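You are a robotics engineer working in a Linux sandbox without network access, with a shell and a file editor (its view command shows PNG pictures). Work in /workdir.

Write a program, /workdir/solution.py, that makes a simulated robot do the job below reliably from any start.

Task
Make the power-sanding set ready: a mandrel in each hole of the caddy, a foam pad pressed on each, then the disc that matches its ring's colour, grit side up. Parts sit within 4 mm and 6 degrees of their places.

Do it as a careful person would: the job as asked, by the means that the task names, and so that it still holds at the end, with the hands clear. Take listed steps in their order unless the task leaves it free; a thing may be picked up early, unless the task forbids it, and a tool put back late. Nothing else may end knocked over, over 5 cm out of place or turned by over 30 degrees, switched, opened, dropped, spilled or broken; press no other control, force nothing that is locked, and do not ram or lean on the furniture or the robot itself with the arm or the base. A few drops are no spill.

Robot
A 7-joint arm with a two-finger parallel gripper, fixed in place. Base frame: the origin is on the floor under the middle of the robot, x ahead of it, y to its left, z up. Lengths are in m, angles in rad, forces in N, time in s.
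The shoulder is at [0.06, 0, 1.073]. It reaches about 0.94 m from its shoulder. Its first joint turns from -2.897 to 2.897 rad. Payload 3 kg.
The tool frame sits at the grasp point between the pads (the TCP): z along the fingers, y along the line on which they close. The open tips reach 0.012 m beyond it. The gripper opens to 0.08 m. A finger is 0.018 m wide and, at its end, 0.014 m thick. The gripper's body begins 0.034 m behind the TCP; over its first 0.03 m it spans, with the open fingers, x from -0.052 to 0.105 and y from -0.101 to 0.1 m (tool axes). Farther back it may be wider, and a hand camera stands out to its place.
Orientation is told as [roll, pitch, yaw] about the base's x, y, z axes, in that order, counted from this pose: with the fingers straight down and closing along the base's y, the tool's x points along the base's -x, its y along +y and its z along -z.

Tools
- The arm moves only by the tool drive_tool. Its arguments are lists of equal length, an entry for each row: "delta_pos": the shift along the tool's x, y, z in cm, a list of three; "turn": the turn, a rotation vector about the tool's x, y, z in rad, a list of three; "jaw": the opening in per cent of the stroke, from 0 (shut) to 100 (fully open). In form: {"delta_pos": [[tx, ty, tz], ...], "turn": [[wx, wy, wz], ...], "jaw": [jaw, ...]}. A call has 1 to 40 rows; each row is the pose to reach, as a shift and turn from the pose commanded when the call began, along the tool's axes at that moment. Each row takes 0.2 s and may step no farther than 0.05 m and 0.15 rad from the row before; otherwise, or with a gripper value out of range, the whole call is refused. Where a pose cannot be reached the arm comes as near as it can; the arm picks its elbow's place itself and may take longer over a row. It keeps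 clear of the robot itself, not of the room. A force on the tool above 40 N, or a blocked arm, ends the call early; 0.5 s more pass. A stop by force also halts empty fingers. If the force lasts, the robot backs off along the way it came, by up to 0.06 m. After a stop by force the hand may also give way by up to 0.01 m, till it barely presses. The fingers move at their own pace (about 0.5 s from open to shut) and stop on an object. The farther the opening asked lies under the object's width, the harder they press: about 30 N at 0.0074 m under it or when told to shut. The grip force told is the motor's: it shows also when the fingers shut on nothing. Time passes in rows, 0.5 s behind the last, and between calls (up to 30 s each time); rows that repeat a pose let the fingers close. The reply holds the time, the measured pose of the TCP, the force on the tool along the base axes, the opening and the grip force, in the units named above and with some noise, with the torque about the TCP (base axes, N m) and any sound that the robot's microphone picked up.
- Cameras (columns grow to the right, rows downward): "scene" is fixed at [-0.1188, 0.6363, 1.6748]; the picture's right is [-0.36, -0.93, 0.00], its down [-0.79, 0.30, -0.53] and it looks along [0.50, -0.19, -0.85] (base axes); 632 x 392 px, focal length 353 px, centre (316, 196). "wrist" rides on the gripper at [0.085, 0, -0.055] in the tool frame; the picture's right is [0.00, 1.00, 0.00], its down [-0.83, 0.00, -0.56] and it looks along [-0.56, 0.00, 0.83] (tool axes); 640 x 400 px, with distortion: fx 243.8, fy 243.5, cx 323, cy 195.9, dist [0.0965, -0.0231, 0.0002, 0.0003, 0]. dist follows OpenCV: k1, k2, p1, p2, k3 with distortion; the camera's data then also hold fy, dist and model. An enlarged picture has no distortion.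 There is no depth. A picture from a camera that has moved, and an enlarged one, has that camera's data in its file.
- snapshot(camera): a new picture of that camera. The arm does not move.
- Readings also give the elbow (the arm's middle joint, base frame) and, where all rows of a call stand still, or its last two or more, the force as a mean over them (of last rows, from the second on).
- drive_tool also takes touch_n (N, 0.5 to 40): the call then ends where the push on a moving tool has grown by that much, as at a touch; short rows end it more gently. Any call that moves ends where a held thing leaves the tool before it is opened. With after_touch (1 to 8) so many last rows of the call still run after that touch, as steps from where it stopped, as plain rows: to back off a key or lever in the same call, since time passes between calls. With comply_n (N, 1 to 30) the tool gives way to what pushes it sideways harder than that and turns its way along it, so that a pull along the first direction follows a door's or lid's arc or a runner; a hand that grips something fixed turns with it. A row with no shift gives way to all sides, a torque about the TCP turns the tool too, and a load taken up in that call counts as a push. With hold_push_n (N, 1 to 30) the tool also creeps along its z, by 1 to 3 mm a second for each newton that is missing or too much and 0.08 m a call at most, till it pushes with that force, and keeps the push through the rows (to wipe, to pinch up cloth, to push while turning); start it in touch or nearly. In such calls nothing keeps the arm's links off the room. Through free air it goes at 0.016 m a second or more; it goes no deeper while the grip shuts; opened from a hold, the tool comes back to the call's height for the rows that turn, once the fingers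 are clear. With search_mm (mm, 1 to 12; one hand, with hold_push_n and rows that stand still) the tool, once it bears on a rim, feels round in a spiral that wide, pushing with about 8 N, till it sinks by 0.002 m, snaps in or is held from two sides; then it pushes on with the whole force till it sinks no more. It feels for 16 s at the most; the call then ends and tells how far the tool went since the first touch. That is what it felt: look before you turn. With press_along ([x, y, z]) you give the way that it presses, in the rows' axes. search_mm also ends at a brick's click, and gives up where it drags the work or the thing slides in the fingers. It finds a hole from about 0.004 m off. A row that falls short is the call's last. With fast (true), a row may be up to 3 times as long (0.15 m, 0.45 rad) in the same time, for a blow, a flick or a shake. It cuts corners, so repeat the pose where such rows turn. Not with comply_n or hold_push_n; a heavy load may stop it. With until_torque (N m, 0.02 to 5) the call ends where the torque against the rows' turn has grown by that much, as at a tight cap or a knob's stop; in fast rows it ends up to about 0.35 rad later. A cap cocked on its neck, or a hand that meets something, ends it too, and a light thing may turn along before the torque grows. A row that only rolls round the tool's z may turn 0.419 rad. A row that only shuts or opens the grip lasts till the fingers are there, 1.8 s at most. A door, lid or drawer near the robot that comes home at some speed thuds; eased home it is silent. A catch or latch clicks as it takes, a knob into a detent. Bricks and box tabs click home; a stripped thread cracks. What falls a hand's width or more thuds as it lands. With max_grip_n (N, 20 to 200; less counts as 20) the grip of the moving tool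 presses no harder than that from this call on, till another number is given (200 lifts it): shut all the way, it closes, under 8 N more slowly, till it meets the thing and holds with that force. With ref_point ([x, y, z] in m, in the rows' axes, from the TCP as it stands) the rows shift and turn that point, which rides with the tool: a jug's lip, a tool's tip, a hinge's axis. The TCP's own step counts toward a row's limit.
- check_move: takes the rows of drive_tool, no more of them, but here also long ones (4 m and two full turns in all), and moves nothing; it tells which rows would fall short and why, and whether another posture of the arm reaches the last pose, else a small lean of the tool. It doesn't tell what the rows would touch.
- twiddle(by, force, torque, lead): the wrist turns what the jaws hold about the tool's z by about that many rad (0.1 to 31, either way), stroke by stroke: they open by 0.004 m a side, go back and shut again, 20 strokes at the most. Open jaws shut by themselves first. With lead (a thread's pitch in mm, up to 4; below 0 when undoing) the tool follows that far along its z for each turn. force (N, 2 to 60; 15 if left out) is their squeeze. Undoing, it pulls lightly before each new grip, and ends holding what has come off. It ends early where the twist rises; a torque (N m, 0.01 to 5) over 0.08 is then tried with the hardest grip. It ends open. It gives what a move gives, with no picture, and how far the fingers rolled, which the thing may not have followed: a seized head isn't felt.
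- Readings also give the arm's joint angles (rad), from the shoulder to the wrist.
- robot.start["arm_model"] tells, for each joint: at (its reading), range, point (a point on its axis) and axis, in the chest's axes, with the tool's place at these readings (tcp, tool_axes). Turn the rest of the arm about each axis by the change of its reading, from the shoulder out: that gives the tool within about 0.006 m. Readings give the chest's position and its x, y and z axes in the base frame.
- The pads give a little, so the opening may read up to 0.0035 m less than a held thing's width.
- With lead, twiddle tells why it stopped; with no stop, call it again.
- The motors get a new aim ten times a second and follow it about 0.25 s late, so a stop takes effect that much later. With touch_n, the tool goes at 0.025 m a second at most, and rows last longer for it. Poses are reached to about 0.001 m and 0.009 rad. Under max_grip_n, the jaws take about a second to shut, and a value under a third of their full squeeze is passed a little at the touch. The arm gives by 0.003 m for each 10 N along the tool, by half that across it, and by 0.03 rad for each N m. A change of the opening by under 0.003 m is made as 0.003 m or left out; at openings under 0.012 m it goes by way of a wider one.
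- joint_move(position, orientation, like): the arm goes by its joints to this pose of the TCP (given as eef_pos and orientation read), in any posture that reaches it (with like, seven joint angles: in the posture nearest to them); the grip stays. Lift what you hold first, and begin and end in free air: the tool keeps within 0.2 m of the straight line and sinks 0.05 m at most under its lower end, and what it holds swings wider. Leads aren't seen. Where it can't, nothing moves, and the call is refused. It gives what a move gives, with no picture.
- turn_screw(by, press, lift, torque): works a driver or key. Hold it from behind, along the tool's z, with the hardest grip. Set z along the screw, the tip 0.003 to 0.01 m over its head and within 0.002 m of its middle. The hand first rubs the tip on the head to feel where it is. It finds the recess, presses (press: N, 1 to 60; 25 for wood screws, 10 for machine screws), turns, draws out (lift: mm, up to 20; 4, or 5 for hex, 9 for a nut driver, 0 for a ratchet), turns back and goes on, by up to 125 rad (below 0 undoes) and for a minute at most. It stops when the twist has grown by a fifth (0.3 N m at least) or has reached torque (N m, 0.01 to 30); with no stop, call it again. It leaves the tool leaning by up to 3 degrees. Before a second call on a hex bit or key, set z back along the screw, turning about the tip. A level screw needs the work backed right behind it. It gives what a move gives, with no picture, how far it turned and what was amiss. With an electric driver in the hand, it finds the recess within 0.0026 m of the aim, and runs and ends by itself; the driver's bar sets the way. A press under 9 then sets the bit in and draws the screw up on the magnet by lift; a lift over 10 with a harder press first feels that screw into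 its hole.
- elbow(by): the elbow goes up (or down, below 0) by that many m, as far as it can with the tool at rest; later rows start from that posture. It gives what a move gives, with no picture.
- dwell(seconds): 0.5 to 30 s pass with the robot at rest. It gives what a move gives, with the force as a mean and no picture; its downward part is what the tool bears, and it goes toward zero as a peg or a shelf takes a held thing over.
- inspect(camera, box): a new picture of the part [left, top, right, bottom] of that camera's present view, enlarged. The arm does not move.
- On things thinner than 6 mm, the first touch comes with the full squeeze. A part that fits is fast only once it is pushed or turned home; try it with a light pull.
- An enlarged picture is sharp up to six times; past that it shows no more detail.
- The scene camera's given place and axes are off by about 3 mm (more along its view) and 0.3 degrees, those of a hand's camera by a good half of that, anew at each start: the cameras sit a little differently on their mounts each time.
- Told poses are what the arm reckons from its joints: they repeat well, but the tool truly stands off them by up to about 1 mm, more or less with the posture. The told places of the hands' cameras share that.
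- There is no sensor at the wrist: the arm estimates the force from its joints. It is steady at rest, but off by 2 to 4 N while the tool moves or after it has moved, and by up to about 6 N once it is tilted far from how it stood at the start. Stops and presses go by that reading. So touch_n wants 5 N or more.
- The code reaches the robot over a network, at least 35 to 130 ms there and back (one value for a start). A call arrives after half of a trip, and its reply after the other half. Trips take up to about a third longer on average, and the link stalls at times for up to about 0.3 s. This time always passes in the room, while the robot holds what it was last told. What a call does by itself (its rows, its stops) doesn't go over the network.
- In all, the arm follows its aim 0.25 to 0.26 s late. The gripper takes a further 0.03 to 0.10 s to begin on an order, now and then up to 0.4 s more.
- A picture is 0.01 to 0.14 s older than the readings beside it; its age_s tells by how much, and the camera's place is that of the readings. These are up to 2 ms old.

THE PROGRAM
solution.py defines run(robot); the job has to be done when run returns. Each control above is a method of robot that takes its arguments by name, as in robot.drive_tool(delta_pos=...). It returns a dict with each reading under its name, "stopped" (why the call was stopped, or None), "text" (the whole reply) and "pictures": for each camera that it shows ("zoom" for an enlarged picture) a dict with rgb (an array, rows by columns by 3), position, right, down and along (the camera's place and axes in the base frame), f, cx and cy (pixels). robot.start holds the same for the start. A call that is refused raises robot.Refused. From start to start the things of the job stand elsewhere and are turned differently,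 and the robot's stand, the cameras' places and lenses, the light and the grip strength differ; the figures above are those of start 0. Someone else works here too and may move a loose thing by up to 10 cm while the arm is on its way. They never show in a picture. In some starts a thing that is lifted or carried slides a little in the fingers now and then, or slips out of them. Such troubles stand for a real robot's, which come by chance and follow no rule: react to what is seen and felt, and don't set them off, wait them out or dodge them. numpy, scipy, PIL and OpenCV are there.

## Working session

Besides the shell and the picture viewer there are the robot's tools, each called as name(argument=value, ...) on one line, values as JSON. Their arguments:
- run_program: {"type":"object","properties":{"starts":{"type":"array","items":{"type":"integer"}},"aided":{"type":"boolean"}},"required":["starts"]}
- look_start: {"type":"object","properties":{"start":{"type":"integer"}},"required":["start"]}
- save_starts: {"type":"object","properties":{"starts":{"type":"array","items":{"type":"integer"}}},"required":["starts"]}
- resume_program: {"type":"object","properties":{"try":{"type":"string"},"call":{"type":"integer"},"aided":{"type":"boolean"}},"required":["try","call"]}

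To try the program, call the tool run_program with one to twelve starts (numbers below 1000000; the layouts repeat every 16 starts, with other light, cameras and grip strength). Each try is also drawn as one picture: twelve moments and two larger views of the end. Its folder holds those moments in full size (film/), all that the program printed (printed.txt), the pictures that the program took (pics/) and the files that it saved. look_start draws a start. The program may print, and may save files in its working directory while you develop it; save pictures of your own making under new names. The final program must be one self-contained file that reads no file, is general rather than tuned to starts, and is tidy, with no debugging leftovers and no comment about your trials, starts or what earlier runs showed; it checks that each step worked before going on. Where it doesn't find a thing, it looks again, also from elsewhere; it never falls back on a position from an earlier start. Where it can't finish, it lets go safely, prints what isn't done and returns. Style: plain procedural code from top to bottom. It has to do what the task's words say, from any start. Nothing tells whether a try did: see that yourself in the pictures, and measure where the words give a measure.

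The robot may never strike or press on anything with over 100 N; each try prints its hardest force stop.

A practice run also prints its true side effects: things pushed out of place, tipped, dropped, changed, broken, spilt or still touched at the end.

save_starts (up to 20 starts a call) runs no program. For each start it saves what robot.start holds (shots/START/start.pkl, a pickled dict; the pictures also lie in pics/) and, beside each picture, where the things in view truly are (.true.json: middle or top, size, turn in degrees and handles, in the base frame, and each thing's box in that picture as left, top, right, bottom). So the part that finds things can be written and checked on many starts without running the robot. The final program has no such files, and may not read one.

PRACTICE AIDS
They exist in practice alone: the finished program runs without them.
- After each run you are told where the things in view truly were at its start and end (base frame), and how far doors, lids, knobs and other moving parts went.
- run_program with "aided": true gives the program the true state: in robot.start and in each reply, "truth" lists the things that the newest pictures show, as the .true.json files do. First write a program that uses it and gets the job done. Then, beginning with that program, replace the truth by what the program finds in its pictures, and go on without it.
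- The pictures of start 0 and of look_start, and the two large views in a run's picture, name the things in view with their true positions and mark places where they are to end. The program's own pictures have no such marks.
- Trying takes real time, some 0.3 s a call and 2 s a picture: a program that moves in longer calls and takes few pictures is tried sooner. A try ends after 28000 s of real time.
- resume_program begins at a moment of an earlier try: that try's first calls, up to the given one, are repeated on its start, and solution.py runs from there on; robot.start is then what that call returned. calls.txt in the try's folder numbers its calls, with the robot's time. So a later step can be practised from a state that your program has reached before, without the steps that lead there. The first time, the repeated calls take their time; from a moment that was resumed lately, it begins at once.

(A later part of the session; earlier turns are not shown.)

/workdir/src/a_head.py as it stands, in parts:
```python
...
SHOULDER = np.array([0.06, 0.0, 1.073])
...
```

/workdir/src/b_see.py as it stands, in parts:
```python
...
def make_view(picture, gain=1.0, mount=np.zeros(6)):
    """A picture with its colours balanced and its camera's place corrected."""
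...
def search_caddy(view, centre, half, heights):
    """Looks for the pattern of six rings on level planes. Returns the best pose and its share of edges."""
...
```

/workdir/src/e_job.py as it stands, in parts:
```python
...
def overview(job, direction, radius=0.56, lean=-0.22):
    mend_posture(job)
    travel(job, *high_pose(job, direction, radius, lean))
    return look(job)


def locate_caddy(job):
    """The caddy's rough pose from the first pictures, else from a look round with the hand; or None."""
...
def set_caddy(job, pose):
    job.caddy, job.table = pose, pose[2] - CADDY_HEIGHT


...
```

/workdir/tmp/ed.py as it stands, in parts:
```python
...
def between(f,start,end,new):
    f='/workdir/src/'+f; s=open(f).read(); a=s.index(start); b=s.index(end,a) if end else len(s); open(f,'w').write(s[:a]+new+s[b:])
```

View /workdir/tmp/a.png

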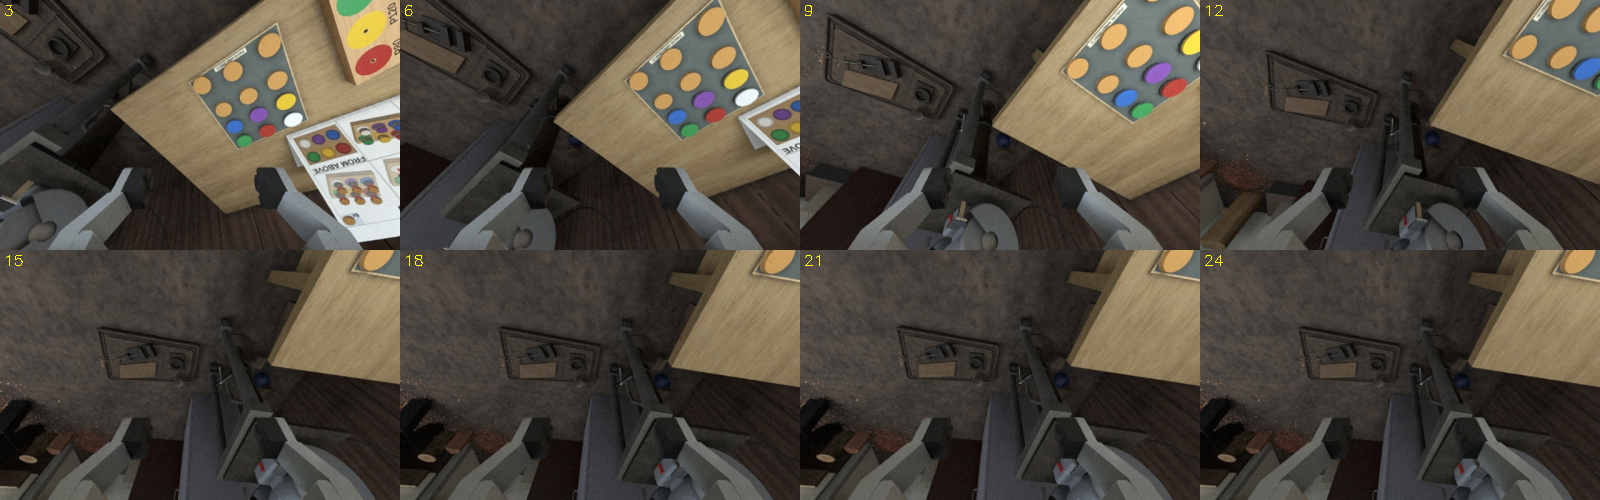

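```bash
cd /workdir/tmp && cat > e19.py <<'E'
from ed import *
A,B,C,D,E='a_head.py','b_see.py','c_find.py','d_move.py','e_job.py'
between(E,'def locate_caddy(','def set_caddy(','''def locate_caddy(job):
    """The caddy's rough pose from the fixed camera; if the arm hides it, from a look round with the hand too. Or None."""
    for direction in (None, 0.7, 0.0, 1.3, 0.35, 1.0, -0.35):
        views = [] if direction is None else [overview(job, direction, 0.42, 0.0)]
        for view in [*views, make_view(job.robot.snapshot(camera="scene")["pictures"]["scene"])]:
            pose, share = search_caddy(view, SHOULDER + [0.4, 0.1, 0.0], 0.75, np.arange(0.66, 0.92, 0.03))
            if share > 0.7:
                return pose
    return None


''')
E
python3 e19.py; cat > ev.sh <<'E'
#!/bin/sh
# ev.sh RUN from to : the story of the loose parts
/workdir/tmp/lg.sh $1 $2 $3 200 | grep "TOSS\|plan_grasp\|remeasure False\|set_aside\|FAILED\|look_round\|survey\|is_seated [TF]\|reach_for False\|heard\|limit\|NOW\|JOINT" | sed 's/mandrel black //; s/ERR.*true/T/; s/stretch [0-9.]* //; s/share //; s/\.[0-9]\([],]\)/\1/g; s/plan_grasp/pg/; s/remeasure/rm/; s/views//; s/ q \[.*//; s/look_round loose/lr/' | cut -c1-${4:-110}
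E
chmod +x ev.sh; grep -h "end:\|RESULT\|] stacks" ../runs/055*/log.txt | cut -d' ' -f2- | paste - - -; ./ev.sh 055_start2062 40 1100 | head -90
```

```text
stacks [0, 0, 0, 0, 0, 0]	end: clock 33.6 cpu 13	RESULT tosses 0
survey loose [6, 6, 6] stacks [0, 0, 0, 0, 0, 0] trays 5	survey loose [1, 6, 6] stacks [1, 1, 1, 1, 1, 0] trays 5	survey loose [1, 6, 6] stacks [1, 1, 1, 1, 1, 0] trays 5
stacks [1, 1, 1, 1, 1, 0]	end: clock 632.8 cpu 140	RESULT tosses 2
survey loose [6, 6, 6] stacks [0, 0, 0, 0, 0, 0] trays 5	survey loose [0, 6, 6] stacks [1, 1, 1, 1, 0, 1] trays 5	survey loose [0, 6, 6] stacks [1, 1, 1, 1, 0, 1] trays 5
stacks [1, 1, 1, 1, 0, 1]	end: clock 748.5 cpu 144	RESULT tosses 5
survey loose [6, 6, 6] stacks [0, 0, 0, 0, 0, 0] trays 5	stacks [1, 1, 1, 1, 1, 1]	end: clock 643.0 cpu 90
RESULT tosses 4	survey loose [6, 6, 6] stacks [0, 0, 0, 0, 0, 0] trays 5	stacks [1, 1, 1, 1, 1, 1]
end: clock 831.4 cpu 157	RESULT tosses 5	survey loose [7, 7, 6] stacks [0, 0, 0, 0, 0, 0] trays 5
survey loose [2, 7, 6] stacks [1, 0, 1, 1, 0, 1] trays 5	survey loose [1, 7, 6] stacks [1, 0, 1, 1, 0, 1] trays 5	stacks [1, 0, 1, 1, 0, 1]
end: clock 1760.7 cpu 446	RESULT tosses 7	survey loose [6, 6, 6] stacks [0, 0, 0, 0, 0, 0] trays 5
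survey loose [0, 6, 6] stacks [1, 1, 1, 1, 1, 0] trays 5	survey loose [0, 6, 6] stacks [1, 1, 1, 1, 1, 0] trays 5	stacks [1, 1, 1, 1, 1, 0]
end: clock 860.1 cpu 179	RESULT tosses 6	survey loose [5, 6, 6] stacks [0, 0, 0, 0, 0, 0] trays 5
survey loose [3, 6, 6] stacks [1, 1, 1, 1, 0, 0] trays 5	survey loose [2, 6, 6] stacks [1, 1, 1, 1, 0, 0] trays 5	stacks [1, 1, 1, 1, 0, 0]
end: clock 1474.8 cpu 371	RESULT tosses 4	
[44] pg at [827, 425, 785] tilt 0.9 -> lean -33 yaw 174 gap 9.6 cost 1.38
[57] TOSS [766, 414, 840]
[73] lr [7, 7, 6]
[77] pg at [735, 398, 773] tilt 47.3 -> None
[77] reach_for False 0.94
[81] pg at [622, 210, 794] tilt 0.3 -> lean 0 yaw 92 gap 15.4 cost 0.31
[112] is_seated True hole 0 0.91 off [0, 0, -0] tilt 0.5 Ttilt 0
[116] pg at [533, 237, 785] tilt 0.4 -> lean 0 yaw 86 gap 20.1 cost 0.12
[129] TOSS [567, 295, 842]
[146] lr [6, 7, 6]
[150] pg at [514, 260, 739] tilt 179.5 -> lean -147 yaw 72 gap 6.5 cost 16.37
[163] seat FAILED holding True at [513, 261, 799]
[170] set_aside at [644, -503, 830]
[179] lr [6, 7, 6]
[183] pg at [598, -502, 739] tilt 179.7 -> lean -147 yaw 42 gap 6.2 cost 16.27
[196] seat FAILED holding True at [598, -501, 799]
[202] set_aside at [647, -506, 831]
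[211] lr [6, 7, 6]
[216] pg at [702, 344, 793] tilt 0.3 -> lean 0 yaw 54 gap 16.2 cost 0.33
[229] TOSS [671, 355, 840]
[246] lr [6, 7, 6]
[250] pg at [646, 342, 772] tilt 59.5 -> lean -39 yaw -13 gap 3.5 cost 2.31
[265] TOSS [728, 322, 838]
[282] lr [6, 7, 6]
[286] pg at [697, 441, 785] tilt 0.7 -> lean 0 yaw 108 gap 21.1 cost 0.26
[299] TOSS [654, 519, 842]
[300] STOP {'heard': 'thud'} [0.6548, 0.5201, 0.8538] 0.0683
[317] lr [8, 7, 6]
[321] pg at [585, 579, 765] tilt 59.9 -> None
[321] reach_for False 0.85
[325] pg at [574, 416, 765] tilt 59.6 -> lean -39 yaw 20 gap 6.8 cost 1.85
[354] is_seated True hole 2 1.00 off [0, 0, -0] tilt 0.2 Ttilt 0
[358] rm False black 1  -0.61 at [589, 447, 785] tilt 0.5 
[362] rm False black 1  0.39 at [912, 227, 767] tilt 139.5 
[368] rm False black 1  0.57 at [580, -611, 785] tilt 131.0 
[373] pg at [734, 398, 772] tilt 47.7 -> lean -45 yaw 28 gap -2.7 cost 8.49
[402] is_seated True hole 3 1.00 off [0, -0, -0] tilt 0.4 
[406] pg at [755, 345, 772] tilt 59.5 -> None
[406] reach_for False 0.81
[411] pg at [605, -507, 739] tilt 179.5 -> lean -147 yaw 39 gap 7.4 cost 16.19
[424] seat FAILED holding True at [607, -507, 799]
[431] set_aside at [601, -552, 832]
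[441] lr [4, 7, 6]
[446] pg at [585, 578, 765] tilt 59.3 -> lean 72 yaw 30 gap 4.8 cost 11.17
[459] seat FAILED holding True at [583, 575, 786]
[465] set_aside at [574, 492, 816]
[475] lr [4, 7, 6]
[479] pg at [579, 488, 765] tilt 60.2 -> lean -39 yaw 122 gap 11.3 cost 1.29
[492] TOSS [621, 468, 824]
[510] lr [5, 7, 6]
[514] pg at [716, 460, 739] tilt 179.4 -> lean -170 yaw -85 gap -2.8 cost 25.79
[528] seat FAILED holding True at [716, 460, 799]
[536] set_aside at [538, 513, 828]
[547] lr [5, 7, 6]
[551] pg at [593, 501, 739] tilt 179.4 -> lean -147 yaw -41 gap 5.2 cost 16.55
[565] seat FAILED holding True at [593, 501, 800]
[571] set_aside at [558, 506, 819]
[582] lr [5, 7, 6]
[586] rm False black 1  -0.28 at [705, 473, 780] tilt 57.0 
[590] pg at [597, 507, 763] tilt 90.1 -> lean -60 yaw 141 gap -1.7 cost 7.43
[620] is_seated True hole 5 1.00 off [0, 0, -0] tilt 0.1 Ttilt 0
[624] pg at [755, 345, 773] tilt 59.5 -> None
[624] reach_for False 0.85
[628] rm False black 1  0.43 at [735, 398, 773] tilt 47.3 
[633] pg at [601, -510, 739] tilt 179.4 -> lean -147 yaw 43 gap 4.9 cost 16.65
[646] seat FAILED holding True at [602, -511, 799]
[653] set_aside at [598, -554, 832]
[663] lr [2, 7, 6]
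[668] pg at [754, 345, 772] tilt 59.8 -> lean -52 yaw 182 gap 1.7 cost 8.17
[707] is_seated False hole 4 0.13 off [0, 0, 0] tilt 0.5 Ttilt 60
[709] JOINT_MOVE [0.11, 0.147, -0.033, 1.695, 0.005, 1.52, -0.007]
[719] lr [2, 8, 6]
[723] pg at [624, 32, 799] tilt 59.5 -> lean -26 yaw -8 gap 2.4 cost 3.96
[737] TOSS [568, 33, 846]
[738] STOP {'heard': 'thud, thud, thud, thud'} [0.5735, 0.0331, 0.8625] 0.0683
[753] lr [1, 8, 6]
[757] pg at [598, -511, 739] tilt 179.7 -> lean -147 yaw 44 gap 4.7 cost 16.64
[771] seat FAILED holding True at [599, -510, 800]
[778] set_aside at [593, -553, 832]
[788] lr [1, 8, 6]
[792] pg at [593, -505, 739] tilt 179.7 -> lean -147 yaw 45 gap 6.2 cost 16.34
[805] seat FAILED holding True at [594, -504, 799]
[812] set_aside at [588, -551, 831]
[822] lr [1, 8, 6]
[833] lr [2, 9, 6]
[837] rm False black 1  0.36 at [906, 226, 791] tilt 128.1 
[847] lr [1, 9, 6]
[863] survey loose [2, 7, 6] stacks [1, 0, 1, 1, 0, 1] trays 5
[867] pg at [593, -498, 739] tilt 179.4 -> lean -147 yaw 37 gap 5.3 cost 16.43
[880] seat FAILED holding True at [595, -499, 799]
```

```bash
cd /workdir/tmp && for s in 2021 2069 2042; do echo == $s; ./ev.sh 055_start$s 40 1100 | grep -v "is_seated True\|tilt 0\.[0-9] -> lean\|^\[[0-9]*] lr" | head -40; done
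```

```text
== 2021
[42] survey loose [6, 6, 6] stacks [0, 0, 0, 0, 0, 0] trays 5
[92] TOSS [399, 507, 845]
[112] pg at [400, 478, 764] tilt 71.7 -> lean -70 yaw 39 gap 6.6 cost 11.36
[124] seat FAILED holding True at [399, 482, 793]
[129] set_aside at [230, 729, 823]
[144] pg at [236, 728, 765] tilt 60.3 -> lean -39 yaw 96 gap 11.5 cost 1.29
[189] TOSS [176, 520, 832]
[211] pg at [201, 492, 772] tilt 59.8 -> None
[211] reach_for False 0.84
[256] STOP {'heard': 'thud, thud'} [0.0918, 0.5913, 0.7835] 0.068
[261] rm False black 4  -0.02 at [91, 592, 784] tilt 0.4 
[261] reach_for False -0.02
[298] pg at [48, 534, 764] tilt 59.4 -> lean 33 yaw 147 gap 13.4 cost 1.79
[330] JOINT_MOVE [0.574, 0.148, -0.007, 1.695, 0, 1.524, 0]
[334] rm False black 1  0.55 at [155, 482, 808] tilt 48.1 
[338] pg at [202, 492, 771] tilt 59.7 -> None
[338] reach_for False 0.83
[342] pg at [202, 492, 771] tilt 59.7 -> None
[342] reach_for False 0.83
[346] pg at [202, 492, 772] tilt 59.8 -> None
[346] reach_for False 0.83
[350] pg at [202, 492, 771] tilt 59.8 -> None
[350] reach_for False 0.84
[376] survey loose [1, 6, 6] stacks [1, 1, 1, 1, 1, 0] trays 5
[401] survey loose [1, 6, 6] stacks [1, 1, 1, 1, 1, 0] trays 5
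[405] pg at [202, 492, 771] tilt 59.8 -> None
[405] reach_for False 0.85
== 2069
[40] survey loose [6, 6, 6] stacks [0, 0, 0, 0, 0, 0] trays 5
[44] pg at [274, 478, 794] tilt 1.1 -> lean 0 yaw 2 gap 8.1 cost 0.26
[57] TOSS [319, 394, 836]
[78] pg at [253, 360, 766] tilt 71.7 -> lean -60 yaw 19 gap 7.4 cost 3.62
[125] TOSS [383, 499, 841]
[146] pg at [299, 402, 767] tilt 57.3 -> lean -39 yaw 167 gap 6.1 cost 2.24
[179] pg at [239, 577, 794] tilt 1.1 -> lean 0 yaw -28 gap 17.8 cost 0.20
[192] TOSS [316, 531, 839]
[213] pg at [282, 513, 772] tilt 59.5 -> lean 39 yaw 148 gap 3.8 cost 2.23
[226] TOSS [190, 503, 849]
[247] JOINT_MOVE [1.131, 0.145, 0.026, 1.696, -0.003, 1.522, -0.002]
[251] pg at [170, 505, 791] tilt 25.5 -> lean -18 yaw -63 gap 7.7 cost 0.88
[265] TOSS [160, 420, 832]
[285] pg at [200, 362, 747] tilt 179.4 -> lean -147 yaw 126 gap 6.2 cost 16.29
[298] seat FAILED holding True at [200, 363, 808]
[304] set_aside at [809, -44, 823]
[317] pg at [811, -62, 766] tilt 60.0 -> lean 72 yaw -61 gap 6.9 cost 11.11
[331] seat FAILED holding True at [809, -57, 786]
[337] set_aside at [788, 48, 818]
[351] pg at [786, 52, 766] tilt 59.5 -> lean 39 yaw 122 gap 10.2 cost 1.47
[431] TOSS [130, 437, 843]
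[432] STOP {'heard': 'thud, thud'} [0.1306, 0.4387, 0.8564] 0.0675
[433] STOP {'heard': 'thud'} [0.1306, 0.4387, 0.8564] 0.0675
[486] rm False black 1  0.43 at [229, 440, 773] tilt 116.9 
[502] survey loose [0, 6, 6] stacks [1, 1, 1, 1, 1, 0] trays 5
[527] survey loose [0, 6, 6] stacks [1, 1, 1, 1, 1, 0] trays 5
== 2042
[40] survey loose [6, 6, 6] stacks [0, 0, 0, 0, 0, 0] trays 5
[44] pg at [263, 627, 794] tilt 1.1 -> lean 0 yaw 48 gap 15.0 cost 0.19
[128] TOSS [110, 491, 843]
[148] pg at [53, 444, 740] tilt 179.6 -> lean -147 yaw 78 gap 5.6 cost 16.53
[161] seat FAILED holding True at [51, 444, 800]
[167] set_aside at [-18, 700, 818]
[182] pg at [-1, 720, 766] tilt 60.3 -> lean -39 yaw 116 gap 9.5 cost 1.36
[195] TOSS [59, 745, 840]
[217] pg at [47, 762, 766] tilt 59.7 -> lean 54 yaw 38 gap 11.9 cost 9.57
[229] seat FAILED holding True at [49, 758, 787]
[234] set_aside at [-55, 657, 818]
[249] pg at [-58, 654, 766] tilt 59.4 -> lean 18 yaw 118 gap 10.2 cost 0.60
[251] travel FAILED to [-82, 635, 853] at [-81, 636, 855]
[251] pg at [-58, 654, 766] tilt 59.4 -> lean 18 yaw 118 gap 10.2 cost 0.55
[264] TOSS [-61, 616, 838]
[265] STOP {'heard': 'thud, thud, thud, thud'} [-0.0605, 0.6191, 0.8531] 0.0679
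[266] STOP {'heard': 'thud'} [-0.0605, 0.619, 0.853] 0.0679
[286] pg at [229, 712, 794] tilt 1.3 -> lean 0 yaw 148 gap 11.1 cost 0.31
[321] pg at [53, 642, 786] tilt 1.1 -> lean 0 yaw 59 gap 18.8 cost 0.21
[334] TOSS [138, 601, 833]
[355] pg at [140, 560, 773] tilt 59.5 -> lean -52 yaw -8 gap -0.3 cost 5.79
[402] TOSS [92, 714, 834]
[424] pg at [121, 696, 773] tilt 47.7 -> lean -33 yaw 65 gap 9.2 cost 1.68
[456] rm False black 1  -0.40 at [379, 705, 782] tilt 134.4 
[472] survey loose [0, 6, 6] stacks [1, 1, 1, 1, 0, 1] trays 5
[497] survey loose [0, 6, 6] stacks [1, 1, 1, 1, 0, 1] trays 5
```

```bash
cd /workdir; ls; wc -l src/*; cat build.sh
```

```text
build.sh
pics
runs
shots
solution.py
src
start0
tmp
   75 src/a_head.py
  399 src/b_see.py
  292 src/c_find.py
  290 src/d_move.py
  667 src/e_job.py
  123 src/z_dev.py
 1846 total
#!/bin/sh
# ./build.sh dev -> with logging appendix;  ./build.sh -> final program
cd /workdir
if [ "$1" = dev ]; then cat src/[a-y]_*.py src/z_dev.py $2 > solution.py; else cat src/[a-y]_*.py > solution.py; fi
python3 -m py_compile solution.py && rm -rf __pycache__ && wc -l solution.py
```

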